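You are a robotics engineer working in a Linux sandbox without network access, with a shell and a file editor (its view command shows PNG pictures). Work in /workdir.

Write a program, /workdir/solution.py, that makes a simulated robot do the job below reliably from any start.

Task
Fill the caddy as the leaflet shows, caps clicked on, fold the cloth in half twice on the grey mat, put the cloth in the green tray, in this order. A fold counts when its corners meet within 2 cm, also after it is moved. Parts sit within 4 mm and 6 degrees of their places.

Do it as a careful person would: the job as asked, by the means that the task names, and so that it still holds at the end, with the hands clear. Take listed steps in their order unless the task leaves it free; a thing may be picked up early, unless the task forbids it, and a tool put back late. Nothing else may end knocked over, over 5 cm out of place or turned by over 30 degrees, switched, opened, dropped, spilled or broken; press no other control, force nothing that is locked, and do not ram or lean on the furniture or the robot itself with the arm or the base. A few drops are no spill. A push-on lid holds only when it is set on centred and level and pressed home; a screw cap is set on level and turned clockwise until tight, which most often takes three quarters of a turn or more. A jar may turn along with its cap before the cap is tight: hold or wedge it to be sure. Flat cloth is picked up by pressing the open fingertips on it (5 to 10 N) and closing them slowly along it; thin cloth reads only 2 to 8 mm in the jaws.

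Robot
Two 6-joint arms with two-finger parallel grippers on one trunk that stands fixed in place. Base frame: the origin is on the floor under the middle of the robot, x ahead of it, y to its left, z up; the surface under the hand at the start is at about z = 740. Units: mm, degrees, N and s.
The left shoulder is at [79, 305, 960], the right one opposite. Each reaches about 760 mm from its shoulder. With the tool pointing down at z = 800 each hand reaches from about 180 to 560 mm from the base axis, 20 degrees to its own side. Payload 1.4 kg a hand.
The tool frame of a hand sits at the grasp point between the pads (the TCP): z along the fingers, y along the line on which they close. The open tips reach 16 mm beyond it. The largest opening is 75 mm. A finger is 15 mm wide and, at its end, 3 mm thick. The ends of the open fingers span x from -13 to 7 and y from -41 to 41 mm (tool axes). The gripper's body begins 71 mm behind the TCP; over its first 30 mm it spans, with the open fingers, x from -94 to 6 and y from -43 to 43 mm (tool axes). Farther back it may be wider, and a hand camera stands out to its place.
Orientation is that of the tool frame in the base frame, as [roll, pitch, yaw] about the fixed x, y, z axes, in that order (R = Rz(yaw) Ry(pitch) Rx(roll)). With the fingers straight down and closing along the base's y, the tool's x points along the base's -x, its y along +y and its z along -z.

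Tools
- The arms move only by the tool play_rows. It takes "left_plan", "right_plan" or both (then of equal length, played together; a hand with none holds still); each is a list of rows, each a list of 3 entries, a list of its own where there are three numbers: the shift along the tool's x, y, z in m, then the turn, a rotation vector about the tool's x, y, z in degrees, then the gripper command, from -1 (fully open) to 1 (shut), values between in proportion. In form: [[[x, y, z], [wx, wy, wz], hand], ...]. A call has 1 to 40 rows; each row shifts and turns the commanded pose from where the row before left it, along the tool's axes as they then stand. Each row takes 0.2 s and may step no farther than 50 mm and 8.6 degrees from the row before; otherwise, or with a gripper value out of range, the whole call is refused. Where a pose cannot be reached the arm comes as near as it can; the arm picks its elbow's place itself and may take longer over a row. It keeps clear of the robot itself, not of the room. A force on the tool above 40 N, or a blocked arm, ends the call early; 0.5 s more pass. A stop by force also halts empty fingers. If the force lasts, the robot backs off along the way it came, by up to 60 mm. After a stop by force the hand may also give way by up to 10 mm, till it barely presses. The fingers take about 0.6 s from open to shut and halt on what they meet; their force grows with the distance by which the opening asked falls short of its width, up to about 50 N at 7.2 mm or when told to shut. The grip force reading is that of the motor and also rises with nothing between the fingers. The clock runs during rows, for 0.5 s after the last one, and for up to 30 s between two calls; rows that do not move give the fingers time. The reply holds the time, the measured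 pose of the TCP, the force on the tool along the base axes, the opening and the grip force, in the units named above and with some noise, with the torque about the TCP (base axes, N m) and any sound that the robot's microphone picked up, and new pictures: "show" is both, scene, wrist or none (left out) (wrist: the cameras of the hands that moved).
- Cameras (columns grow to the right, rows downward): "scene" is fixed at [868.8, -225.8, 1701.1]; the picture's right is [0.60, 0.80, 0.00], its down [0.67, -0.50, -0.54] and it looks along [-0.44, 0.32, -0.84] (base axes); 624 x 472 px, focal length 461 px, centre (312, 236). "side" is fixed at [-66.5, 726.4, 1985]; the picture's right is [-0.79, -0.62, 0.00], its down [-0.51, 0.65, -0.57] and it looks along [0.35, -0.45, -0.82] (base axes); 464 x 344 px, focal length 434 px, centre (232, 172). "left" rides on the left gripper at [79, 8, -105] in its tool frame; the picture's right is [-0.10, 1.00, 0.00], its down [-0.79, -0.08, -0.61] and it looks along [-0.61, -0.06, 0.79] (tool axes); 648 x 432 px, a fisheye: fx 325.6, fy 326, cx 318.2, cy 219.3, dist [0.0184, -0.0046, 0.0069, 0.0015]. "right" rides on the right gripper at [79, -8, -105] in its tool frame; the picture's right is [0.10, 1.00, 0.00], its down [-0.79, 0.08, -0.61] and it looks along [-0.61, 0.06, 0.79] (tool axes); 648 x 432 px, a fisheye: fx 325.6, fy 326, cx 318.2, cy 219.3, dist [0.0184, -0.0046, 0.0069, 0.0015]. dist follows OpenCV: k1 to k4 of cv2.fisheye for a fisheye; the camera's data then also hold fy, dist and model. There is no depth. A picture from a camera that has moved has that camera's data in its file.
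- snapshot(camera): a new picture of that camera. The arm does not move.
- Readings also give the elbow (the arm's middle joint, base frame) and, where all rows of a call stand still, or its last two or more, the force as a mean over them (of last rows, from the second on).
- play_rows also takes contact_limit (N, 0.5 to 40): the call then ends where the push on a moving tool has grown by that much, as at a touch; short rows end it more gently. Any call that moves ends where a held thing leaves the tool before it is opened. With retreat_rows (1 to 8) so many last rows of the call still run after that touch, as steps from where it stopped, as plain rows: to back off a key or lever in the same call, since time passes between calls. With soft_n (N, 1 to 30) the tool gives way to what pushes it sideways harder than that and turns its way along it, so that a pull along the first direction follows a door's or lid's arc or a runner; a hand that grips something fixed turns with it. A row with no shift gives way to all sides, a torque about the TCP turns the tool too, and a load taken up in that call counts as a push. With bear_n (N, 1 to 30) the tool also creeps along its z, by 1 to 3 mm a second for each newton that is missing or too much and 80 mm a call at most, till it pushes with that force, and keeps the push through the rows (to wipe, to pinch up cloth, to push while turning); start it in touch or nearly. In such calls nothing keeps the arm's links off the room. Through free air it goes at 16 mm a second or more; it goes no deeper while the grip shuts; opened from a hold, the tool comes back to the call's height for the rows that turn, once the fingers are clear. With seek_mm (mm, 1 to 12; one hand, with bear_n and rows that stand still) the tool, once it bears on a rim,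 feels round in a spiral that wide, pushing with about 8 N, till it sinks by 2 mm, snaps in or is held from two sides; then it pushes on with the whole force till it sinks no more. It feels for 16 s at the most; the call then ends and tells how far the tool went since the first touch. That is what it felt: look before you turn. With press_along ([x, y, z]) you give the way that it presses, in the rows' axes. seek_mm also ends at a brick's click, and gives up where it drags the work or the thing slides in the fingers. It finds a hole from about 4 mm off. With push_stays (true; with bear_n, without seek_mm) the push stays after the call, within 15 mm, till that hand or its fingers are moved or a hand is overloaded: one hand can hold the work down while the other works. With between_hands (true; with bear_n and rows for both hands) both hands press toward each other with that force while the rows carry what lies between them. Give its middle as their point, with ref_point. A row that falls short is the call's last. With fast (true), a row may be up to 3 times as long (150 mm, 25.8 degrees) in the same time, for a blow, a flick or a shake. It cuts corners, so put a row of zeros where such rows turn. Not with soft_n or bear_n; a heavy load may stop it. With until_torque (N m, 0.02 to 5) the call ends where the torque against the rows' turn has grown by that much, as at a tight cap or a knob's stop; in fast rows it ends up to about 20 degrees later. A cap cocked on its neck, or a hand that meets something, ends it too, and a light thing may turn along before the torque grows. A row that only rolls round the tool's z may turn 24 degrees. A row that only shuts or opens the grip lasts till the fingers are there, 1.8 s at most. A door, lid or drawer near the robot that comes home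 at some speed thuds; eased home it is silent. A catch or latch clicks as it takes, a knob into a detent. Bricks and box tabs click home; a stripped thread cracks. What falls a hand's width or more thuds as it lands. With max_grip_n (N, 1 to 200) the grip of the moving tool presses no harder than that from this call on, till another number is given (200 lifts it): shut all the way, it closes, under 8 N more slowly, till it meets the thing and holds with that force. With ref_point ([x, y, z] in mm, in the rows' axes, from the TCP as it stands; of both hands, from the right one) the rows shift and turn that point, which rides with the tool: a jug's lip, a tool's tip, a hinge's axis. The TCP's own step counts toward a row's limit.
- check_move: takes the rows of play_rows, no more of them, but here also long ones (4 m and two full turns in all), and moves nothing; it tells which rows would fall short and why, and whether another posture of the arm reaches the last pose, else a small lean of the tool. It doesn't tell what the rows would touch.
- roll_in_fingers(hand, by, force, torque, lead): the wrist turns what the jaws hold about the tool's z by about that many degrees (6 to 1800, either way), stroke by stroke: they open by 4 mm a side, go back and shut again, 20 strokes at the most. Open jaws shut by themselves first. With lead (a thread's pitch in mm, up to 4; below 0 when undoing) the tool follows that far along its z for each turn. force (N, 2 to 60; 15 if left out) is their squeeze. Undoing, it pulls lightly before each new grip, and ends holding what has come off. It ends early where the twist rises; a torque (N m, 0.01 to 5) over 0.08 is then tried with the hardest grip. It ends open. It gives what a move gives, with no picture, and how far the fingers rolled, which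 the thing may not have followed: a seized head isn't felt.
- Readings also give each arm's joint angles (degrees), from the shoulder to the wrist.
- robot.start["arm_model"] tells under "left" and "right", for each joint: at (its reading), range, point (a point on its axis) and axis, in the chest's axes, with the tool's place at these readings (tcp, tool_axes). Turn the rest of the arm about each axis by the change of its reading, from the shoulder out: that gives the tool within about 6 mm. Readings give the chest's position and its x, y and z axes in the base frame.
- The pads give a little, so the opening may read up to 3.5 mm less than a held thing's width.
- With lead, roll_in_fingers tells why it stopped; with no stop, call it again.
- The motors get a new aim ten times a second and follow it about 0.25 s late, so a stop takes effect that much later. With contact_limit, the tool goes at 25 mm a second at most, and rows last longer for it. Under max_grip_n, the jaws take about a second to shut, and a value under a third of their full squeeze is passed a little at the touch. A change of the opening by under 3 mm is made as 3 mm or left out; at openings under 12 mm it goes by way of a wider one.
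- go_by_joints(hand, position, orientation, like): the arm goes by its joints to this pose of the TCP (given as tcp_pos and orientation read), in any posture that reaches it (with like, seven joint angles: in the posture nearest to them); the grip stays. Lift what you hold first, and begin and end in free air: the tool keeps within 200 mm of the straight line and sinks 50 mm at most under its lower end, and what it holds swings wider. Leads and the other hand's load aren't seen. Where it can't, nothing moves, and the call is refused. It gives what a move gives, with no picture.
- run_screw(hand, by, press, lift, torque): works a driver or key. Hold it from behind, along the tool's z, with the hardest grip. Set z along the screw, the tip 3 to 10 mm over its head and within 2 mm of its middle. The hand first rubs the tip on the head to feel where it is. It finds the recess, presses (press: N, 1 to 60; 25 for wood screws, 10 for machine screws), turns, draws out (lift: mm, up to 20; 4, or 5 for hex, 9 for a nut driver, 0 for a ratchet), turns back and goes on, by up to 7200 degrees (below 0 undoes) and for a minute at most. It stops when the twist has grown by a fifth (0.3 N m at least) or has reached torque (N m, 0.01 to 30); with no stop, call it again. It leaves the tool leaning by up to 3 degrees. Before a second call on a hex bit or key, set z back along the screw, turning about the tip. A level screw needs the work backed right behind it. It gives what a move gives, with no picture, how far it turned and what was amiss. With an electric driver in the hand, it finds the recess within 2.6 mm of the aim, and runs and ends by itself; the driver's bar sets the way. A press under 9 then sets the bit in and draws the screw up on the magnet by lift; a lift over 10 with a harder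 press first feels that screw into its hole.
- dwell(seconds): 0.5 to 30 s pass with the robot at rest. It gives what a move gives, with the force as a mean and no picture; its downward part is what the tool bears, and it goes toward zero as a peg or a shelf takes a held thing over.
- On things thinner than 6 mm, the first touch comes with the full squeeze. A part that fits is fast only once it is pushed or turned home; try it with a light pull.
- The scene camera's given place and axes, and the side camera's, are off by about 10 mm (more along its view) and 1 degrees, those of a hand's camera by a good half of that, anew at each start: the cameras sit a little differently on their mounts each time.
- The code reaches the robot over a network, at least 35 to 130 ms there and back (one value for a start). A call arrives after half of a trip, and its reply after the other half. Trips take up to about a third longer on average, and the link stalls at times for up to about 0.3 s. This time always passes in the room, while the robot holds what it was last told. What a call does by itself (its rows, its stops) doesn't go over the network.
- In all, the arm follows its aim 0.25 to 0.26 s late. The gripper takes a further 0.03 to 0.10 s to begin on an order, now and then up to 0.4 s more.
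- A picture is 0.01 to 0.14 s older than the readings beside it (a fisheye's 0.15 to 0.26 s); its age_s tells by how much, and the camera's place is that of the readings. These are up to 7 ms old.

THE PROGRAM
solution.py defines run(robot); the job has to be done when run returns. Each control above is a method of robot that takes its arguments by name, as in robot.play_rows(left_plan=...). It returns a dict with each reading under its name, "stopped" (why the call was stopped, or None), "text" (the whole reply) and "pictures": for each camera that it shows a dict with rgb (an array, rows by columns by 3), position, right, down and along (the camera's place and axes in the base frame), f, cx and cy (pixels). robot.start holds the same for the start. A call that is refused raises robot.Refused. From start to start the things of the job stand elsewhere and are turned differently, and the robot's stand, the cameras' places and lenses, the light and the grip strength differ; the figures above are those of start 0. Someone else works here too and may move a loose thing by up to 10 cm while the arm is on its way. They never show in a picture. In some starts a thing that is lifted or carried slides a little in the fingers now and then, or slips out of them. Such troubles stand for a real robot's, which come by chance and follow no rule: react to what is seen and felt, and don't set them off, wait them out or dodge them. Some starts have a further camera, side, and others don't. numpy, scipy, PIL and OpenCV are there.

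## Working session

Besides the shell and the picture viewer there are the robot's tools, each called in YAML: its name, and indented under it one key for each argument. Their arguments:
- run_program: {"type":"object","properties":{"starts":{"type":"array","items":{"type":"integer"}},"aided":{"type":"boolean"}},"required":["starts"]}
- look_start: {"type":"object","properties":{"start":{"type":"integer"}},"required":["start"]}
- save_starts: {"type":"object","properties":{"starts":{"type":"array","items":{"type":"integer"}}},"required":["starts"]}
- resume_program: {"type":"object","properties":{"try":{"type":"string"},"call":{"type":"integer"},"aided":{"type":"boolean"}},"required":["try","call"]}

Start 0 reads:
clock: 0.0
left_tcp_pos: [311.0, 381.5, 1030.5]
left_orientation: [179.7, 0.0, 179.6]
left_ft_force: [0.0, -0.4, -0.9]
left_wrist_torque: [0.02, -0.02, -0.01]
left_grip_width: 75.0
left_grasp_force: 0.1
left_joint angles: [-15.3, 8.4, 0.0, 84.0, 87.5, 90.3, -15.6]
left_elbow: [117.0, 314.8, 1221.2]
right_tcp_pos: [271.0, 3.2, 967.7]
right_orientation: [-179.3, -0.5, -179.8]
right_ft_force: [-0.9, -0.9, 0.3]
right_wrist_torque: [0.03, -0.01, 0.01]
right_grip_width: 75.0
right_grasp_force: 0.0
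right_joint angles: [50.0, 29.0, 0.0, 71.0, 80.9, 90.1, 49.7]
right_elbow: [155.1, -186.9, 1191.0]
chest position: [0.0, 0.1, 960.1]
chest axes: [[1.0, 0.0, 0.0], [0.0, 1.0, 0.0], [0.0, 0.0, 1.0]]
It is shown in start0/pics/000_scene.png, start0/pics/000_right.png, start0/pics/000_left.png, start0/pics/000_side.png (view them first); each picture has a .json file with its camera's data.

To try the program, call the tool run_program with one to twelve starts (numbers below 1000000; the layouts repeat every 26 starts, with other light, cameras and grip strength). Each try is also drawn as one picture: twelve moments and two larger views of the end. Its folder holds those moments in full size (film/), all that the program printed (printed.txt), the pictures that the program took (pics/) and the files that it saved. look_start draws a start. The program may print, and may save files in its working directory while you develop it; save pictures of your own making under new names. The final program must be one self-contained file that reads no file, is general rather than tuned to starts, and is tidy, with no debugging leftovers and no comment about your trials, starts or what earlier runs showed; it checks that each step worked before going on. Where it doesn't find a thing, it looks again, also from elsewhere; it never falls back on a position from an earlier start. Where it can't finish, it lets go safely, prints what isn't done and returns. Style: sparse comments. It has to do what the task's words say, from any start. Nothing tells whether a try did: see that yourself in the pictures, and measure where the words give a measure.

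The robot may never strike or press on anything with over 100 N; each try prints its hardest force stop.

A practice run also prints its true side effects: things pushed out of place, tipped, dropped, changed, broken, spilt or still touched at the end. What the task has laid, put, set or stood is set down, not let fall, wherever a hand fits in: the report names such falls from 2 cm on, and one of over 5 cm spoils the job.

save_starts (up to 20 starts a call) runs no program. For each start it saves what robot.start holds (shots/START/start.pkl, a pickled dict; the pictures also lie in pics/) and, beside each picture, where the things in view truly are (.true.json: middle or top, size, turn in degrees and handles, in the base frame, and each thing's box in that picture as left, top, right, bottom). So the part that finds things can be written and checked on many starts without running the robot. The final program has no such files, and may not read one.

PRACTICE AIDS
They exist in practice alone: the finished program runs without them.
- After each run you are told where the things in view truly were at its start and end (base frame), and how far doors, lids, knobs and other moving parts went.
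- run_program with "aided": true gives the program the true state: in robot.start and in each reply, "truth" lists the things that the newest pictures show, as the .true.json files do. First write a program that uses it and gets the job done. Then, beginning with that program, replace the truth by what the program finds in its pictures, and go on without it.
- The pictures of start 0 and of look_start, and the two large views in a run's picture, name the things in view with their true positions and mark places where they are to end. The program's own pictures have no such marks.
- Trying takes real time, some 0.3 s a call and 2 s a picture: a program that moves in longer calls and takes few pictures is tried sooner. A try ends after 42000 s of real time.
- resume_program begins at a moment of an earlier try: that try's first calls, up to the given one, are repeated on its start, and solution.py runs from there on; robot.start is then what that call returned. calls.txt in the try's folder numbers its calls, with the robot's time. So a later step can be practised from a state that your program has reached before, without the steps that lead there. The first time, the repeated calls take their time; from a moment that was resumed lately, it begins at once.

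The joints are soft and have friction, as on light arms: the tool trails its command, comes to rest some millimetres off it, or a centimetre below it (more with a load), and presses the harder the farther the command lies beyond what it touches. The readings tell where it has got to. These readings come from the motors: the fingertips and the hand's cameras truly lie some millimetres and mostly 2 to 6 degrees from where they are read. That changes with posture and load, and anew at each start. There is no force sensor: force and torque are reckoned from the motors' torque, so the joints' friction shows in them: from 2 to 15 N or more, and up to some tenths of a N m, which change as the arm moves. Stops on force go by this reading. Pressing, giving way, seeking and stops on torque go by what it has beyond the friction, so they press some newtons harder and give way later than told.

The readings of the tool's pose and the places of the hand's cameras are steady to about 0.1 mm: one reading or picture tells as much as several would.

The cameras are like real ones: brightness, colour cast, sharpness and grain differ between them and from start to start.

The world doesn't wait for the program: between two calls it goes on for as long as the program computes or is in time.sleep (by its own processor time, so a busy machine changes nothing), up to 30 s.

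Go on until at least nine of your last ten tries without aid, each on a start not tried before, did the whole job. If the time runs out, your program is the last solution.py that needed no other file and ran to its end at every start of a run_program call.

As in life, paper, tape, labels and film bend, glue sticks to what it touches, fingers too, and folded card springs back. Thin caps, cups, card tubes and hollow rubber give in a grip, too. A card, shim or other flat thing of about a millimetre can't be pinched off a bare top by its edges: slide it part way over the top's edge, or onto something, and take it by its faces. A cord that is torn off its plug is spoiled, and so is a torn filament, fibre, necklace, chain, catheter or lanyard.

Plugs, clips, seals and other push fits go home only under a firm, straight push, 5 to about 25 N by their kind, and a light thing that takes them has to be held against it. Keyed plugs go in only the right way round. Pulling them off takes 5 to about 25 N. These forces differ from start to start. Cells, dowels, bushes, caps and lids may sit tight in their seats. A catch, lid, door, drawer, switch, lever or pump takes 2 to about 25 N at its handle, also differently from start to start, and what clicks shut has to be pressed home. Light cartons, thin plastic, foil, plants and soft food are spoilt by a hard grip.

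```bash
cd /workdir; ls -laR . | head -60; for f in start0/pics/*.json; do echo $f; cat $f; echo; done; nproc; free -g; python3 -V
```

```text
.:
total 16
drwxr-xr-x  4 agent agent 4096 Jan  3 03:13 .
drwxr-xr-x 22 root  root  4096 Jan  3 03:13 ..
drwxr-xr-x  2 agent agent 4096 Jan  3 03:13 pics
drwxr-xr-x  3 agent agent 4096 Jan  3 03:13 start0

./pics:
total 8
drwxr-xr-x 2 agent agent 4096 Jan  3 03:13 .
drwxr-xr-x 4 agent agent 4096 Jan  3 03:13 ..

./start0:
total 12
drwxr-xr-x 3 agent agent 4096 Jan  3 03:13 .
drwxr-xr-x 4 agent agent 4096 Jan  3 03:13 ..
drwxr-xr-x 2 agent agent 4096 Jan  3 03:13 pics

./start0/pics:
total 1488
drwxr-xr-x 2 agent agent   4096 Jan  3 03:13 .
drwxr-xr-x 3 agent agent   4096 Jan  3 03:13 ..
-rw-r--r-- 1 agent agent    271 Jan  1  1970 000_left.json
-rw-r--r-- 1 agent agent 442656 Jan  1  1970 000_left.png
-rw-r--r-- 1 agent agent    270 Jan  1  1970 000_right.json
-rw-r--r-- 1 agent agent 330006 Jan  1  1970 000_right.png
-rw-r--r-- 1 agent agent    195 Jan  1  1970 000_scene.json
-rw-r--r-- 1 agent agent 460202 Jan  1  1970 000_scene.png
-rw-r--r-- 1 agent agent    196 Jan  1  1970 000_side.json
-rw-r--r-- 1 agent agent 254698 Jan  1  1970 000_side.png
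start0/pics/000_left.json
{"position": [232.2, 390.4, 1136.1], "right": [0.1018, 0.9948, 0.0067], "down": [0.7871, -0.0846, 0.611], "along": [0.6084, -0.057, -0.7916], "f": 325.6, "cx": 318.2, "cy": 219.3, "fy": 326.0, "dist": [0.0184, -0.0046, 0.0069, 0.0015], "model": "fisheye", "age_s": 0.233}
start0/pics/000_right.json
{"position": [192.9, -2.6, 1073.8], "right": [-0.1039, 0.9946, -0.009], "down": [0.7918, 0.0881, 0.6044], "along": [0.602, 0.0556, -0.7965], "f": 325.6, "cx": 318.2, "cy": 219.3, "fy": 326.0, "dist": [0.0184, -0.0046, 0.0069, 0.0015], "model": "fisheye", "age_s": 0.187}
start0/pics/000_scene.json
{"position": [868.8, -225.8, 1701.1], "right": [0.5969, 0.8023, 0.0], "down": [0.6738, -0.5013, -0.5429], "along": [-0.4355, 0.324, -0.8398], "f": 461.0, "cx": 312.0, "cy": 236.0, "age_s": 0.073}
start0/pics/000_side.json
{"position": [-66.5, 726.4, 1985.0], "right": [-0.7885, -0.6151, 0.0], "down": [-0.5063, 0.649, -0.5678], "along": [0.3492, -0.4477, -0.8232], "f": 433.7, "cx": 232.0, "cy": 172.0, "age_s": 0.042}
2
               total        used        free      shared  buff/cache   available
Mem:               3           0           3           0           0           3
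Swap:              0           0           0
Python 3.13.15
```

View /workdir/start0/pics/000_scene.png

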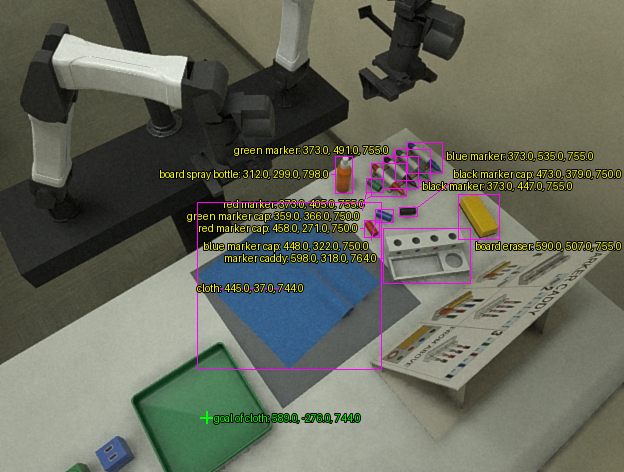

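View /workdir/start0/pics/000_right.png

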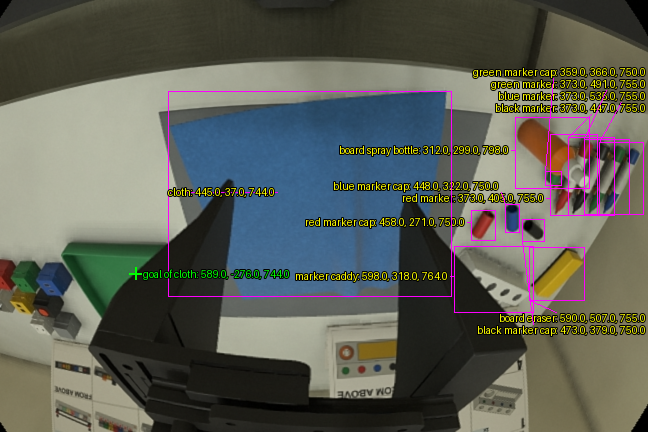

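View /workdir/start0/pics/000_left.png

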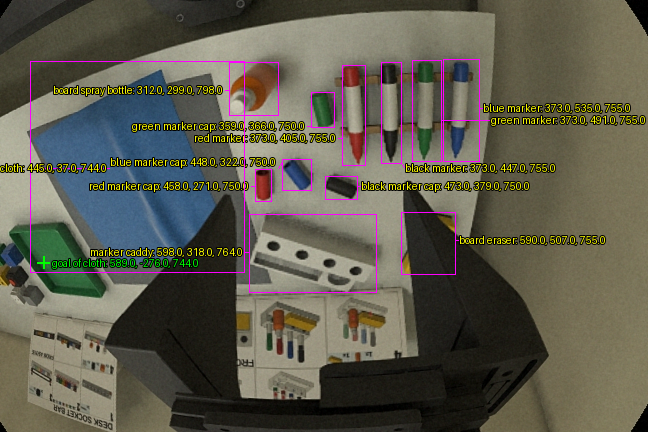

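View /workdir/start0/pics/000_side.png

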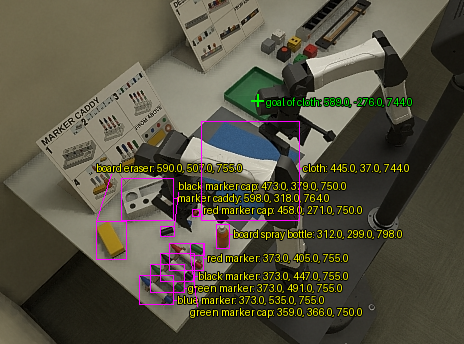

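save_starts:
  starts: [0,1,2,3,4,5,6,7,8,9,10,11,12]

```text
shots/0: start.pkl, pics/000_scene.true.json, pics/000_right.true.json, pics/000_left.true.json, pics/000_side.true.json
shots/1: start.pkl, pics/000_scene.true.json, pics/000_right.true.json, pics/000_left.true.json, pics/000_side.true.json
shots/2: start.pkl, pics/000_scene.true.json, pics/000_right.true.json, pics/000_left.true.json, pics/000_side.true.json
shots/3: start.pkl, pics/000_scene.true.json, pics/000_right.true.json, pics/000_left.true.json, pics/000_side.true.json
shots/4: start.pkl, pics/000_scene.true.json, pics/000_right.true.json, pics/000_left.true.json, pics/000_side.true.json
shots/5: start.pkl, pics/000_scene.true.json, pics/000_right.true.json, pics/000_left.true.json, pics/000_side.true.json
shots/6: start.pkl, pics/000_scene.true.json, pics/000_right.true.json, pics/000_left.true.json, pics/000_side.true.json
shots/7: start.pkl, pics/000_scene.true.json, pics/000_right.true.json, pics/000_left.true.json, pics/000_side.true.json
shots/8: start.pkl, pics/000_scene.true.json, pics/000_right.true.json, pics/000_left.true.json, pics/000_side.true.json
shots/9: start.pkl, pics/000_scene.true.json, pics/000_right.true.json, pics/000_left.true.json, pics/000_side.true.json
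shots/10: start.pkl, pics/000_scene.true.json, pics/000_right.true.json, pics/000_left.true.json, pics/000_side.true.json
shots/11: start.pkl, pics/000_scene.true.json, pics/000_right.true.json, pics/000_left.true.json, pics/000_side.true.json
shots/12: start.pkl, pics/000_scene.true.json, pics/000_right.true.json, pics/000_left.true.json, pics/000_side.true.json
```

save_starts:
  starts: [13,14,15,16,17,18,19,20,21,22,23,24,25]

```text
shots/13: start.pkl, pics/000_scene.true.json, pics/000_right.true.json, pics/000_left.true.json, pics/000_side.true.json
shots/14: start.pkl, pics/000_scene.true.json, pics/000_right.true.json, pics/000_left.true.json, pics/000_side.true.json
shots/15: start.pkl, pics/000_scene.true.json, pics/000_right.true.json, pics/000_left.true.json, pics/000_side.true.json
shots/16: start.pkl, pics/000_scene.true.json, pics/000_right.true.json, pics/000_left.true.json, pics/000_side.true.json
shots/17: start.pkl, pics/000_scene.true.json, pics/000_right.true.json, pics/000_left.true.json, pics/000_side.true.json
shots/18: start.pkl, pics/000_scene.true.json, pics/000_right.true.json, pics/000_left.true.json, pics/000_side.true.json
shots/19: start.pkl, pics/000_scene.true.json, pics/000_right.true.json, pics/000_left.true.json, pics/000_side.true.json
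shots/20: start.pkl, pics/000_scene.true.json, pics/000_right.true.json, pics/000_left.true.json, pics/000_side.true.json
shots/21: start.pkl, pics/000_scene.true.json, pics/000_right.true.json, pics/000_left.true.json, pics/000_side.true.json
shots/22: start.pkl, pics/000_scene.true.json, pics/000_right.true.json, pics/000_left.true.json, pics/000_side.true.json
shots/23: start.pkl, pics/000_scene.true.json, pics/000_right.true.json, pics/000_left.true.json, pics/000_side.true.json
shots/24: start.pkl, pics/000_scene.true.json, pics/000_right.true.json, pics/000_left.true.json, pics/000_side.true.json
shots/25: start.pkl, pics/000_scene.true.json, pics/000_right.true.json, pics/000_left.true.json, pics/000_side.true.json
```

```bash
cd /workdir; ls shots/0 shots/0/pics; cat shots/0/pics/000_scene.true.json; echo; cat shots/0/pics/000_left.true.json; echo; python3 -c "
import pickle
d=pickle.load(open('shots/0/start.pkl','rb'))
for k,v in d.items():
    if k=='pictures':
        for c,p in v.items(): print(c,{a:(b.shape if hasattr(b,'shape') else b) for a,b in p.items()})
    else: print(k,':',v)
"; pip list 2>/dev/null
```

```text
shots/0:
pics
start.pkl

shots/0/pics:
000_left.json
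000_left.png
000_left.true.json
000_right.json
000_right.png
000_right.true.json
000_scene.json
000_scene.png
000_scene.true.json
000_side.json
000_side.png
000_side.true.json
{"time_s": 0.0, "things": [{"name": "marker caddy", "centre": [598.0, 318.0, 764.0], "size": [180.0, 100.0, 46.0], "yaw": 62.0, "tilt": 1, "foot_top_z": [740.0, 788.0], "box": [383, 228, 470, 283]}, {"name": "black marker", "centre": [373.0, 447.0, 755.0], "size": [18.0, 18.0, 128.0], "yaw": -90.0, "tilt": 90, "foot_top_z": [745.0, 765.0], "box": [383, 156, 418, 188]}, {"name": "blue marker", "centre": [373.0, 535.0, 755.0], "size": [18.0, 18.0, 128.0], "yaw": -90.0, "tilt": 90, "foot_top_z": [745.0, 765.0], "box": [407, 142, 442, 173]}, {"name": "red marker", "centre": [373.0, 405.0, 755.0], "size": [18.0, 18.0, 128.0], "yaw": -90.0, "tilt": 90, "foot_top_z": [745.0, 765.0], "box": [371, 163, 406, 196]}, {"name": "green marker", "centre": [373.0, 491.0, 755.0], "size": [18.0, 18.0, 128.0], "yaw": -90.0, "tilt": 90, "foot_top_z": [745.0, 765.0], "box": [395, 149, 430, 180]}, {"name": "board eraser", "centre": [590.0, 507.0, 755.0], "size": [110.0, 45.0, 31.0], "yaw": 161.0, "tilt": 0, "foot_top_z": [740.0, 771.0], "box": [458, 194, 499, 239]}, {"name": "board spray bottle", "centre": [312.0, 299.0, 798.0], "size": [38.0, 38.0, 116.0], "yaw": 27.0, "tilt": 0, "foot_top_z": [740.0, 856.0], "box": [335, 156, 352, 193]}, {"name": "black marker cap", "centre": [473.0, 379.0, 750.0], "size": [20.0, 20.0, 40.0], "yaw": 96.0, "tilt": 90, "foot_top_z": [740.0, 760.0], "box": [399, 207, 417, 216]}, {"name": "blue marker cap", "centre": [448.0, 322.0, 750.0], "size": [20.0, 20.0, 40.0], "yaw": 25.0, "tilt": 90, "foot_top_z": [740.0, 760.0], "box": [375, 209, 393, 222]}, {"name": "red marker cap", "centre": [458.0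, 271.0, 750.0], "size": [20.0, 20.0, 40.0], "yaw": -10.0, "tilt": 90, "foot_top_z": [740.0, 760.0], "box": [364, 220, 379, 237]}, {"name": "green marker cap", "centre": [359.0, 366.0, 750.0], "size": [20.0, 20.0, 40.0], "yaw": -173.0, "tilt": 90, "foot_top_z": [740.0, 760.0], "box": [366, 178, 383, 192]}, {"name": "cloth", "centre": [445.0, 37.0, 744.0], "corners": [[580.0, 196.0, 743.0], [273.0, 169.0, 741.0], [312.0, -134.0, 743.0], [617.0, -90.0, 743.0]], "top_z": 758.0, "own_corners": [[273.0, 169.0, 741.0], [312.0, -134.0, 743.0], [617.0, -90.0, 743.0], [580.0, 196.0, 743.0]], "lies_open": 0.99, "box": [197, 202, 381, 369]}, {"name": "grey mat", "top": [484.0, 45.0, 742.0], "size": [380.0, 380.0], "yaw": -90.0}, {"name": "tray", "top": [589.0, -276.0, 744.0], "size": [197.0, 197.0], "yaw": -92.0}]}
{"time_s": 0.0, "things": [{"name": "marker caddy", "centre": [598.0, 318.0, 764.0], "size": [180.0, 100.0, 46.0], "yaw": 62.0, "tilt": 1, "foot_top_z": [740.0, 788.0], "box": [249, 214, 376, 292]}, {"name": "black marker", "centre": [373.0, 447.0, 755.0], "size": [18.0, 18.0, 128.0], "yaw": -90.0, "tilt": 90, "foot_top_z": [745.0, 765.0], "box": [381, 62, 401, 163]}, {"name": "blue marker", "centre": [373.0, 535.0, 755.0], "size": [18.0, 18.0, 128.0], "yaw": -90.0, "tilt": 90, "foot_top_z": [745.0, 765.0], "box": [443, 59, 479, 161]}, {"name": "red marker", "centre": [373.0, 405.0, 755.0], "size": [18.0, 18.0, 128.0], "yaw": -90.0, "tilt": 90, "foot_top_z": [745.0, 765.0], "box": [342, 65, 365, 165]}, {"name": "green marker", "centre": [373.0, 491.0, 755.0], "size": [18.0, 18.0, 128.0], "yaw": -90.0, "tilt": 90, "foot_top_z": [745.0, 765.0], "box": [412, 60, 441, 161]}, {"name": "board eraser", "centre": [590.0, 507.0, 755.0], "size": [110.0, 45.0, 31.0], "yaw": 161.0,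 "tilt": 0, "foot_top_z": [740.0, 771.0], "box": [401, 212, 455, 274]}, {"name": "board spray bottle", "centre": [312.0, 299.0, 798.0], "size": [38.0, 38.0, 116.0], "yaw": 27.0, "tilt": 0, "foot_top_z": [740.0, 856.0], "box": [229, 62, 278, 115]}, {"name": "black marker cap", "centre": [473.0, 379.0, 750.0], "size": [20.0, 20.0, 40.0], "yaw": 96.0, "tilt": 90, "foot_top_z": [740.0, 760.0], "box": [325, 176, 357, 199]}, {"name": "blue marker cap", "centre": [448.0, 322.0, 750.0], "size": [20.0, 20.0, 40.0], "yaw": 25.0, "tilt": 90, "foot_top_z": [740.0, 760.0], "box": [282, 159, 311, 190]}, {"name": "red marker cap", "centre": [458.0, 271.0, 750.0], "size": [20.0, 20.0, 40.0], "yaw": -10.0, "tilt": 90, "foot_top_z": [740.0, 760.0], "box": [255, 169, 271, 201]}, {"name": "green marker cap", "centre": [359.0, 366.0, 750.0], "size": [20.0, 20.0, 40.0], "yaw": -173.0, "tilt": 90, "foot_top_z": [740.0, 760.0], "box": [311, 92, 334, 127]}, {"name": "cloth", "centre": [445.0, 37.0, 744.0], "corners": [[580.0, 196.0, 743.0], [273.0, 169.0, 741.0], [312.0, -134.0, 743.0], [617.0, -90.0, 743.0]], "top_z": 758.0, "own_corners": [[273.0, 169.0, 741.0], [312.0, -134.0, 743.0], [617.0, -90.0, 743.0], [580.0, 196.0, 743.0]], "lies_open": 0.99, "box": [30, 61, 244, 272]}, {"name": "grey mat", "top": [484.0, 45.0, 742.0], "size": [380.0, 380.0], "yaw": -90.0}, {"name": "tray", "top": [589.0, -276.0, 744.0], "size": [197.0, 197.0], "yaw": -92.0}]}
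stopped : None
text : clock: 0.0
left_tcp_pos: [311.0, 381.5, 1030.5]
left_orientation: [179.7, 0.0, 179.6]
left_ft_force: [0.0, -0.4, -0.9]
left_wrist_torque: [0.02, -0.02, -0.01]
left_grip_width: 75.0
left_grasp_force: 0.1
left_joint angles: [-15.3, 8.4, 0.0, 84.0, 87.5, 90.3, -15.6]
left_elbow: [117.0, 314.8, 1221.2]
right_tcp_pos: [271.0, 3.2, 967.7]
right_orientation: [-179.3, -0.5, -179.8]
right_ft_force: [-0.9, -0.9, 0.3]
right_wrist_torque: [0.03, -0.01, 0.01]
right_grip_width: 75.0
right_grasp_force: 0.0
right_joint angles: [50.0, 29.0, 0.0, 71.0, 80.9, 90.1, 49.7]
right_elbow: [155.1, -186.9, 1191.0]
chest position: [0.0, 0.1, 960.1]
chest axes: [[1.0, 0.0, 0.0], [0.0, 1.0, 0.0], [0.0, 0.0, 1.0]]
clock : 0.0
left_tcp_pos : [311.0, 381.5, 1030.5]
left_orientation : [179.7, 0.0, 179.6]
left_ft_force : [0.0, -0.4, -0.9]
left_wrist_torque : [0.02, -0.02, -0.01]
left_grip_width : 75.0
left_grasp_force : 0.1
left_joint angles : [-15.3, 8.4, 0.0, 84.0, 87.5, 90.3, -15.6]
left_elbow : [117.0, 314.8, 1221.2]
right_tcp_pos : [271.0, 3.2, 967.7]
right_orientation : [-179.3, -0.5, -179.8]
right_ft_force : [-0.9, -0.9, 0.3]
right_wrist_torque : [0.03, -0.01, 0.01]
right_grip_width : 75.0
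right_grasp_force : 0.0
right_joint angles : [50.0, 29.0, 0.0, 71.0, 80.9, 90.1, 49.7]
right_elbow : [155.1, -186.9, 1191.0]
chest position : [0.0, 0.1, 960.1]
chest axes : [[1.0, 0.0, 0.0], [0.0, 1.0, 0.0], [0.0, 0.0, 1.0]]
scene {'position': (3,), 'right': (3,), 'down': (3,), 'along': (3,), 'f': 461.0, 'cx': 312.0, 'cy': 236.0, 'age_s': 0.073, 'rgb': (472, 624, 3)}
right {'position': (3,), 'right': (3,), 'down': (3,), 'along': (3,), 'f': 325.6, 'cx': 318.2, 'cy': 219.3, 'fy': 326.0, 'dist': (4,), 'model': 'fisheye', 'age_s': 0.187, 'rgb': (432, 648, 3)}
left {'position': (3,), 'right': (3,), 'down': (3,), 'along': (3,), 'f': 325.6, 'cx': 318.2, 'cy': 219.3, 'fy': 326.0, 'dist': (4,), 'model': 'fisheye', 'age_s': 0.233, 'rgb': (432, 648, 3)}
side {'position': (3,), 'right': (3,), 'down': (3,), 'along': (3,), 'f': 433.7, 'cx': 232.0, 'cy': 172.0, 'age_s': 0.042, 'rgb': (344, 464, 3)}
arm_model : {'left': {'at': [-15.26, 8.42, 0.0, 83.99, 87.54, 90.26, -15.63], 'range': [[-148.0, 173.0], [-88.0, 118.0], [0.0, 0.0], [2.0, 175.0], [-88.0, 88.0], [2.0, 178.0], [-118.0, 118.0]], 'point': [[60.0, 300.0, -40.9], [79.3, 305.2, 0.0], [79.3, 305.2, 0.0], [116.6, 315.4, 261.2], [355.2, 380.5, 310.8], [393.3, 391.0, 236.8], [355.2, 380.7, 201.5]], 'axis': [[0.0, 0.0, -1.0], [-0.2632, 0.9647, 0.0], [0.0, 0.0, 0.0], [-0.2632, 0.9647, 0.0], [-0.2632, 0.9647, 0.0], [0.9647, 0.2632, 0.0008], [0.0004, -0.0046, 1.0]], 'slides': [False, False, False, False, False, False, False], 'tcp': [311.1, 381.6, 70.5], 'tool_axes': [[-1.0, 0.0063, 0.0004], [0.0063, 1.0, 0.0046], [-0.0004, 0.0046, -1.0]]}, 'right': {'at': [49.98, 28.96, 0.0, 70.99, 80.87, 90.08, 49.73], 'range': [[-148.0, 173.0], [-88.0, 118.0], [0.0, 0.0], [2.0, 175.0], [-88.0, 88.0], [2.0, 178.0], [-118.0, 118.0]], 'point': [[60.0, -300.0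, -40.9], [72.8, -284.7, 0.0], [72.8, -284.7, 0.0], [155.1, -186.8, 231.0], [316.9, 6.0, 247.7], [341.6, 35.4, 173.2], [316.0, 4.7, 138.4]], 'axis': [[0.0, 0.0, 1.0], [-0.7658, 0.6431, 0.0], [0.0, 0.0, 0.0], [-0.7658, 0.6431, 0.0], [-0.7658, 0.6431, 0.0], [-0.643, -0.7657, 0.0143], [-0.0082, -0.0119, -0.9999]], 'slides': [False, False, False, False, False, False, False], 'tcp': [270.9, 3.0, 7.8], 'tool_axes': [[-1.0, -0.0042, 0.0082], [-0.0043, 0.9999, -0.0118], [-0.0082, -0.0119, -0.9999]]}}
```

```bash
cd /workdir; python3 -c "
import numpy, scipy, cv2, PIL; print(numpy.__version__, scipy.__version__, cv2.__version__, PIL.__version__)
try:
    import matplotlib; print('mpl')
except Exception as e: print(e)
try:
    import torch; print('torch')
except Exception as e: print(e)
"
mkdir -p tmp
cat > mont.py <<'E'
import sys, cv2, numpy as np
def mont(files, cols, out, scale=1.0, labels=None):
    ims=[cv2.imread(f) if isinstance(f,str) else f for f in files]
    ims=[cv2.resize(i,None,fx=scale,fy=scale,interpolation=cv2.INTER_AREA if scale<1 else cv2.INTER_CUBIC) for i in ims]
    h=max(i.shape[0] for i in ims); w=max(i.shape[1] for i in ims)
    rows=(len(ims)+cols-1)//cols
    M=np.zeros((rows*h,cols*w,3),np.uint8)
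    for k,i in enumerate(ims):
        r,c=divmod(k,cols); M[r*h:r*h+i.shape[0],c*w:c*w+i.shape[1]]=i
        if labels: cv2.putText(M,str(labels[k]),(c*w+5,r*h+20),0,0.6,(0,255,255),2)
    cv2.imwrite(out,M)
E
python3 -c "
from mont import *
mont([f'shots/{i}/pics/000_scene.png' for i in range(9)],3,'tmp/a.png',1,list(range(9)))
mont([f'shots/{i}/pics/000_left.png' for i in range(9)],3,'tmp/b.png',1,list(range(9)))
"
```

```text
2.3.5 1.16.1 4.12.0 12.3.0
No module named 'matplotlib'
No module named 'torch'
```

View /workdir/tmp/a.png

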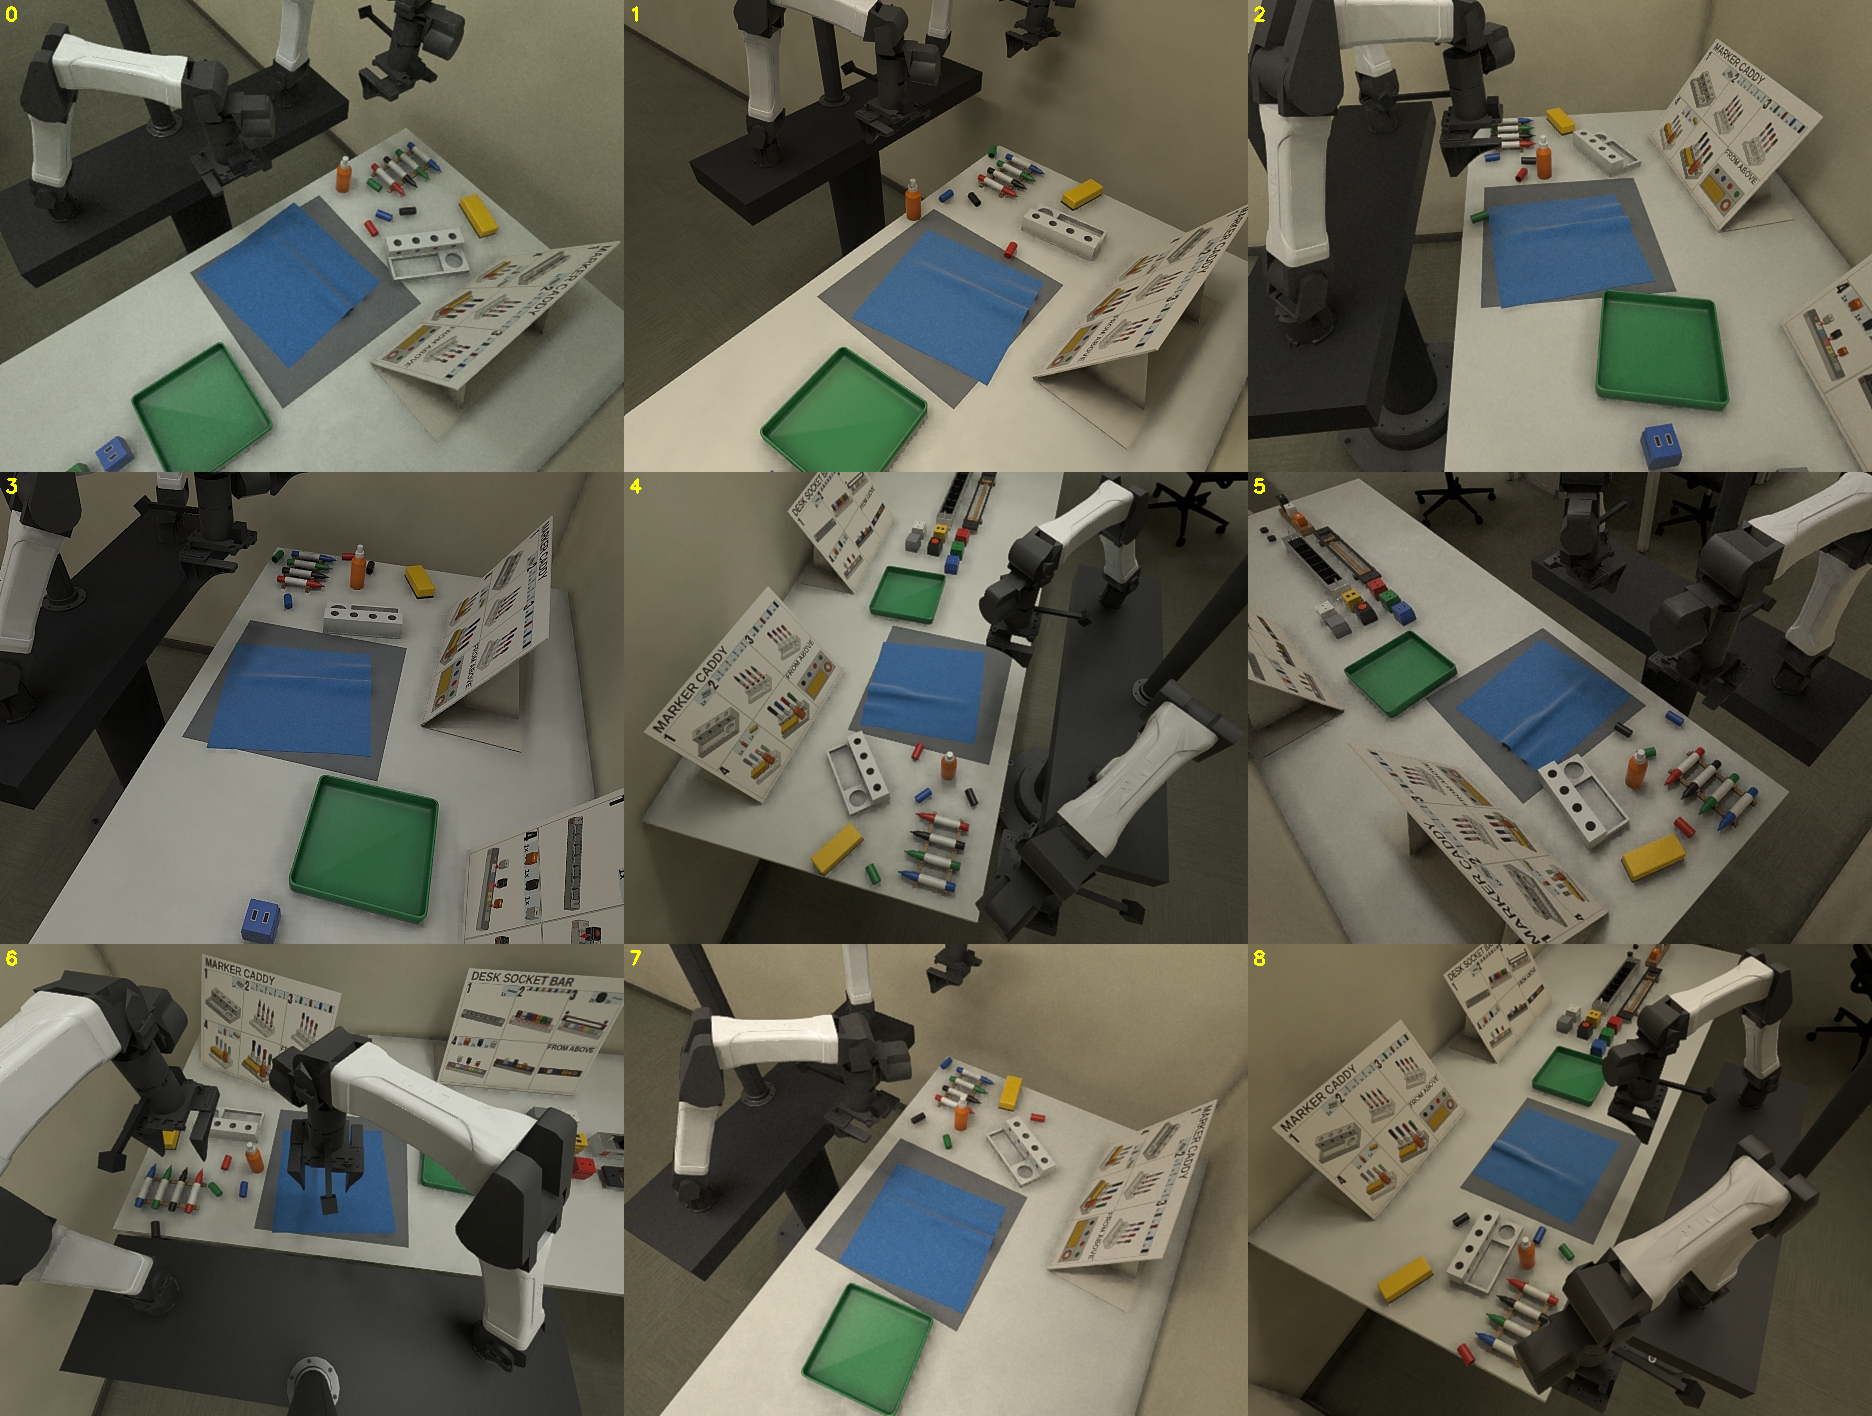

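```bash
cd /workdir; python3 -c "
import json,glob,pickle
for s in range(26):
    T={}
    for f in glob.glob(f'shots/{s}/pics/*.true.json'):
        for t in json.load(open(f))['things']: T[t['name']]=t
    d=pickle.load(open(f'shots/{s}/start.pkl','rb'))
    def g(n):
        t=T.get(n)
        if not t: return '-'
        c=t.get('centre',t.get('top'))
        return '%d,%d,%d'%(c[0],c[1],t.get('yaw',0))+('T%d'%t['tilt'] if t.get('tilt',0) not in (0,1,90) else '')
    print(s,'cad',g('marker caddy'),'er',g('board eraser'),'bot',g('board spray bottle'),'caps',[g(c+' marker cap') for c in ('red','black','green','blue')])
    print('    mk',[g(c+' marker') for c in ('red','black','green','blue')],'mat',g('grey mat'),T['grey mat']['top'][2],'tray',g('tray'),T['tray']['size'])
    print('    cloth',[[int(v) for v in c[:2]] for c in T['cloth']['corners']],T['cloth']['top_z'],'L',d['left_tcp_pos'],'R',d['right_tcp_pos'],d['chest position'], list(d['pictures']))
"
```

```text
0 cad 598,318,62 er 590,507,161 bot 312,299,27 caps ['458,271,-10', '473,379,96', '359,366,-173', '448,322,25']
    mk ['373,405,-90', '373,447,-90', '373,491,-90', '373,535,-90'] mat 484,45,-90 742.0 tray 589,-276,-92 [197.0, 197.0]
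    cloth [[580, 196], [273, 169], [312, -134], [617, -90]] 758.0 L [311.0, 381.5, 1030.5] R [271.0, 3.2, 967.7] [0.0, 0.1, 960.1] ['scene', 'right', 'left', 'side']
1 cad 689,77,-174 er 657,225,-103 bot 375,-120,-109 caps ['631,-65,-139', '454,25,161', '362,231,118', '392,-14,-91']
    mk ['473,105,-90', '473,147,-90', '473,191,-90', '473,235,-90'] mat 584,-255,-90 742.0 tray 654,-588,-84 [197.0, 197.0]
    cloth [[738, -86], [433, -133], [491, -433], [792, -370]] 758.0 L [278.8, 436.0, 967.4] R [301.3, -141.2, 969.2] [-0.2, -0.0, 960.2] ['scene', 'right', 'left', 'side']
2 cad 621,293,115 er 516,470,110 bot 448,219,57 caps ['389,217,65', '411,278,159', '287,60,-91T95', '315,304,10']
    mk ['373,355,-90', '373,397,-90', '373,441,-90', '373,485,-90'] mat 484,-5,-90 742.0 tray 602,-321,-103 [197.0, 197.0]
    cloth [[611, 120], [303, 101], [333, -202], [639, -167]] 758.0 L [197.3, 522.5, 1001.2] R [271.9, -25.0, 968.3] [-0.0, 0.0, 960.1] ['scene', 'right', 'left', 'side']
3 cad 557,248,-171 er 669,444,115 bot 512,400,-144 caps ['464,522,-166', '531,483,92', '273,469,80', '363,272,-70']
    mk ['373,355,-90', '373,397,-90', '373,441,-90', '373,485,-90'] mat 484,-5,-90 742.0 tray 680,-327,-90 [197.0, 197.0]
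    cloth [[598, 139], [293, 92], [351, -208], [652, -145]] 758.0 L [309.7, 387.1, 992.7] R [271.1, 26.1, 967.9] [-0.1, 0.2, 960.0] ['scene', 'right', 'left', 'side']
4 cad 601,348,131 er 580,525,60 bot 388,284,-156 caps ['476,251,85T87', '320,331,-85', '487,554,136', '431,357,-128']
    mk ['373,405,-90', '373,447,-90', '373,491,-90', '373,535,-90'] mat 484,45,-90 742.0 tray 662,-274,-88 [197.0, 197.0]
    cloth [[648, 213], [341, 189], [376, -115], [681, -74]] 758.0 L [164.2, 537.6, 969.2] R [270.2, 33.3, 967.4] [-0.1, 0.2, 960.0] ['scene', 'right', 'left', 'side']
5 cad 531,163,-99 er 517,336,-20 bot 419,202,-156 caps ['426,338,-93', '343,101,99T94', '353,176,-27', '231,158,-84']
    mk ['323,255,-90', '323,297,-90', '323,341,-90', '323,385,-90'] mat 434,-105,-90 742.0 tray 625,-400,-85 [197.0, 197.0]
    cloth [[552, 67], [245, 42], [282, -262], [587, -219]] 759.0 L [318.0, 233.0, 1007.6] R [261.6, -75.5, 1019.8] [0.1, -0.0, 960.1] ['scene', 'right', 'left', 'side']
6 cad 545,317,88 er 494,482,7 bot 415,212,90 caps ['415,297,-3', '208,421,-66', '333,305,-129', '341,232,-174']
    mk ['323,355,-90', '323,397,-90', '323,441,-90', '323,485,-90'] mat 434,-5,-90 742.0 tray 505,-336,-95 [197.0, 197.0]
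    cloth [[546, 165], [239, 139], [276, -165], [581, -122]] 758.0 L [282.6, 274.2, 1015.9] R [272.4, 21.0, 968.7] [0.0, -0.1, 960.2] ['scene', 'right', 'left', 'side']
7 cad 600,240,-34 er 492,425,103 bot 419,254,-165 caps ['596,382,16', '304,213,-160', '416,181,-50', '267,444,-97']
    mk ['373,305,-90', '373,347,-90', '373,391,-90', '373,435,-90'] mat 484,-55,-90 742.0 tray 533,-362,-83 [197.0, 197.0]
    cloth [[639, 81], [331, 61], [363, -243], [669, -206]] 759.0 L [200.9, 519.3, 968.2] R [272.2, -8.7, 968.8] [-0.0, 0.0, 959.9] ['scene', 'right', 'left', 'side']
8 cad 509,365,-87 er 637,502,-116 bot 415,343,-106 caps ['431,579,-26', '613,318,94', '342,284,-119', '420,271,-88']
    mk ['373,405,-90', '373,447,-90', '373,491,-90', '373,535,-90'] mat 484,45,-90 742.0 tray 582,-289,-89 [197.0, 197.0]
    cloth [[362, 208], [348, -97], [656, -105], [670, 183]] 761.0 L [168.2, 537.2, 992.9] R [271.0, 11.0, 966.6] [-0.0, 0.1, 960.0] ['scene', 'right', 'left', 'side']
9 cad 582,322,65 er 562,470,-5 bot 333,272,-104 caps ['266,327,-142', '276,460,119', '263,205,-49', '436,239,45']
    mk ['373,355,-90', '373,397,-90', '373,441,-90', '373,485,-90'] mat 484,-5,-90 742.0 tray 659,-333,-99 [197.0, 197.0]
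    cloth [[611, 129], [303, 136], [307, -169], [615, -159]] 758.0 L [324.4, 275.1, 999.3] R [272.5, 3.1, 968.3] [-0.1, 0.2, 960.1] ['scene', 'right', 'left', 'side']
10 cad 579,254,-179 er 529,449,-17 bot 423,208,-63 caps ['370,283,-145', '666,360,-51', '334,205,-9', '280,279,-36']
    mk ['373,355,-90', '373,397,-90', '373,441,-90', '373,485,-90'] mat 484,-5,-90 742.0 tray 676,-319,-76 [197.0, 197.0]
    cloth [[652, 160], [345, 129], [386, -174], [691, -126]] 758.0 L [353.5, 304.1, 968.8] R [270.9, -37.5, 990.2] [-0.1, -0.1, 960.0] ['scene', 'right', 'left', 'side']
11 cad 539,300,-90 er 629,298,-92 bot 408,210,-75 caps ['321,265,180', '654,428,-149', '325,205,-41', '272,336,53']
    mk ['373,355,-90', '373,397,-90', '373,441,-90', '373,485,-90'] mat 484,-5,-90 742.0 tray 663,-322,-97 [197.0, 197.0]
    cloth [[612, 144], [303, 154], [305, -152], [613, -145]] 759.0 L [295.3, 298.3, 1002.0] R [271.2, -29.9, 968.5] [0.0, 0.1, 959.9] ['scene', 'right', 'left', 'side']
12 cad 571,362,-6 er 563,501,-7 bot 325,233,72 caps ['325,452,-124', '327,352,163', '723,469,-174', '429,307,-158']
    mk ['423,455,-90', '423,497,-90', '423,541,-90', '423,585,-90'] mat 534,95,-90 742.0 tray 695,-223,-107 [197.0, 197.0]
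    cloth [[670, 253], [363, 227], [400, -76], [705, -32]] 758.0 L [163.2, 539.7, 1031.3] R [272.9, 0.1, 967.8] [-0.0, -0.1, 960.1] ['scene', 'right', 'left', 'side']
13 cad 539,350,-90 er 590,506,178 bot 324,269,-22 caps ['680,458,-103', '297,352,-135', '641,355,-53', '408,255,131']
    mk ['373,405,-90', '373,447,-90', '373,491,-90', '373,535,-90'] mat 484,45,-90 742.0 tray 588,-255,-91 [197.0, 197.0]
    cloth [[610, 169], [302, 149], [333, -155], [639, -118]] 758.0 L [309.2, 301.7, 967.6] R [272.2, 6.5, 967.1] [-0.1, 0.0, 960.1] ['scene', 'right', 'left', 'side']
14 cad 522,297,-86 er 652,215,-85 bot 535,440,80 caps ['377,160,153', '367,246,-37', '428,218,-153', '290,194,41']
    mk ['373,305,-90', '373,347,-90', '373,391,-90', '373,435,-90'] mat 484,-55,-90 742.0 tray 715,-398,-92 [197.0, 197.0]
    cloth [[671, 67], [362, 70], [370, -235], [678, -221]] 758.0 L [298.1, 257.5, 1019.5] R [272.5, -1.1, 967.0] [-0.0, 0.1, 960.1] ['scene', 'right', 'left', 'side']
15 cad 584,212,44 er 639,396,-171 bot 513,364,-111 caps ['291,245,103', '440,250,77', '272,350,65', '390,174,-156']
    mk ['373,305,-90', '373,347,-90', '373,391,-90', '373,435,-90'] mat 484,-55,-90 742.0 tray 641,-386,-89 [197.0, 197.0]
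    cloth [[592, 67], [284, 52], [309, -252], [616, -221]] 758.0 L [361.9, 258.2, 968.9] R [269.8, -40.8, 968.2] [-0.0, 0.1, 960.1] ['scene', 'right', 'left', 'side']
16 cad 461,209,-90 er 592,278,123 bot 276,198,2 caps ['629,163,-41', '455,365,0', '311,132,-89', '239,141,23']
    mk ['323,255,-90', '323,297,-90', '323,341,-90', '323,385,-90'] mat 434,-105,-90 742.0 tray 643,-401,-77 [197.0, 197.0]
    cloth [[585, 63], [281, 8], [346, -291], [646, -219]] 758.0 L [315.2, 238.0, 1029.4] R [268.5, -49.2, 967.3] [0.2, 0.0, 960.0] ['scene', 'right', 'left', 'side']
17 cad 545,237,-96 er 605,419,142 bot 338,228,-17 caps ['645,216,117', '270,293,165', '354,155,98T94', '417,198,142']
    mk ['373,305,-90', '373,347,-90', '373,391,-90', '373,435,-90'] mat 484,-55,-90 742.0 tray 549,-382,-86 [197.0, 197.0]
    cloth [[640, 104], [337, 46], [405, -252], [704, -178]] 758.0 L [336.8, 292.2, 1002.1] R [266.8, -57.9, 968.5] [-0.1, -0.2, 960.0] ['scene', 'right', 'left', 'side']
18 cad 691,256,2 er 718,420,51 bot 516,222,91 caps ['358,466,-42', '392,222,-145', '533,302,-52', '440,222,-79']
    mk ['473,355,-90', '473,397,-90', '473,441,-90', '473,485,-90'] mat 584,-5,-90 742.0 tray 759,-339,-96 [197.0, 197.0]
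    cloth [[720, 153], [413, 127], [450, -176], [755, -132]] 758.0 L [207.2, 516.7, 968.5] R [271.4, -24.0, 968.8] [0.1, -0.1, 960.1] ['scene', 'right', 'left', 'side']
19 cad 594,340,20 er 714,474,-168 bot 455,248,80 caps ['521,462,68', '329,261,-118', '276,413,-89', '257,318,-71']
    mk ['373,355,-90', '373,397,-90', '373,441,-90', '373,485,-90'] mat 484,-5,-90 742.0 tray 647,-322,-82 [197.0, 197.0]
    cloth [[624, 148], [322, 87], [393, -210], [691, -132]] 758.0 L [274.7, 286.3, 1023.7] R [272.3, -3.4, 968.5] [0.1, -0.1, 960.0] ['scene', 'right', 'left', 'side']
20 cad 478,255,-85 er 468,405,8 bot 364,215,-176 caps ['564,329,-90', '289,151,169', '579,263,-129', '383,150,16']
    mk ['323,305,-90', '323,347,-90', '323,391,-90', '323,435,-90'] mat 434,-55,-90 742.0 tray 592,-380,-102 [197.0, 197.0]
    cloth [[517, 106], [214, 51], [278, -247], [578, -176]] 758.0 L [208.8, 513.7, 989.4] R [272.8, -18.4, 967.3] [-0.0, 0.1, 959.9] ['scene', 'right', 'left', 'side']
21 cad 605,261,-141 er 635,418,-29 bot 365,224,97 caps ['459,169,7', '474,282,130', '377,165,116', '299,168,-164']
    mk ['373,305,-90', '373,347,-90', '373,391,-90', '373,435,-90'] mat 484,-55,-90 742.0 tray 708,-372,-86 [197.0, 197.0]
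    cloth [[663, 76], [355, 56], [386, -248], [692, -211]] 758.0 L [215.0, 507.4, 1028.2] R [269.7, -39.3, 968.9] [0.0, 0.0, 960.0] ['scene', 'right', 'left', 'side']
22 cad 589,200,-90 er 595,369,-155 bot 480,180,-35 caps ['674,239,13', '350,95,29', '475,123,-176', '322,309,0']
    mk ['423,255,-90', '423,297,-90', '423,341,-90', '423,385,-90'] mat 534,-105,-90 742.0 tray 609,-443,-91 [197.0, 197.0]
    cloth [[715, 77], [408, 44], [451, -259], [755, -209]] 758.0 L [230.6, 494.4, 1011.1] R [264.2, -66.6, 967.3] [0.2, 0.1, 960.0] ['scene', 'right', 'left', 'side']
23 cad 540,184,-91 er 633,368,-149 bot 518,320,-155 caps ['688,108,177', '306,106,169', '425,99,-174', '408,153,133']
    mk ['373,255,-90', '373,297,-90', '373,341,-90', '373,385,-90'] mat 484,-105,-90 742.0 tray 595,-416,-98 [197.0, 197.0]
    cloth [[576, 38], [269, 13], [304, -290], [609, -248]] 758.0 L [340.9, 199.2, 967.2] R [267.9, -47.1, 967.7] [0.1, 0.0, 960.0] ['scene', 'right', 'left', 'side']
24 cad 494,211,-103 er 544,371,-23 bot 612,156,4 caps ['294,151,-113', '314,115,28', '276,432,-65', '235,128,-21']
    mk ['323,255,-90', '323,297,-90', '323,341,-90', '323,385,-90'] mat 434,-105,-90 742.0 tray 644,-424,-105 [197.0, 197.0]
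    cloth [[623, 24], [315, 10], [340, -294], [647, -263]] 758.0 L [319.7, 230.7, 967.3] R [266.9, -56.6, 1002.2] [0.0, 0.1, 960.1] ['scene', 'right', 'left', 'side']
25 cad 531,236,-93 er 633,394,-176 bot 641,237,-132 caps ['472,390,93', '423,211,-44', '269,402,58', '662,304,117']
    mk ['373,305,-90', '373,347,-90', '373,391,-90', '373,435,-90'] mat 484,-55,-90 742.0 tray 612,-365,-86 [197.0, 197.0]
    cloth [[619, 137], [313, 106], [355, -197], [659, -149]] 758.0 L [312.0, 240.3, 1013.3] R [270.7, -26.3, 967.5] [0.1, 0.1, 960.1] ['scene', 'right', 'left', 'side']
```

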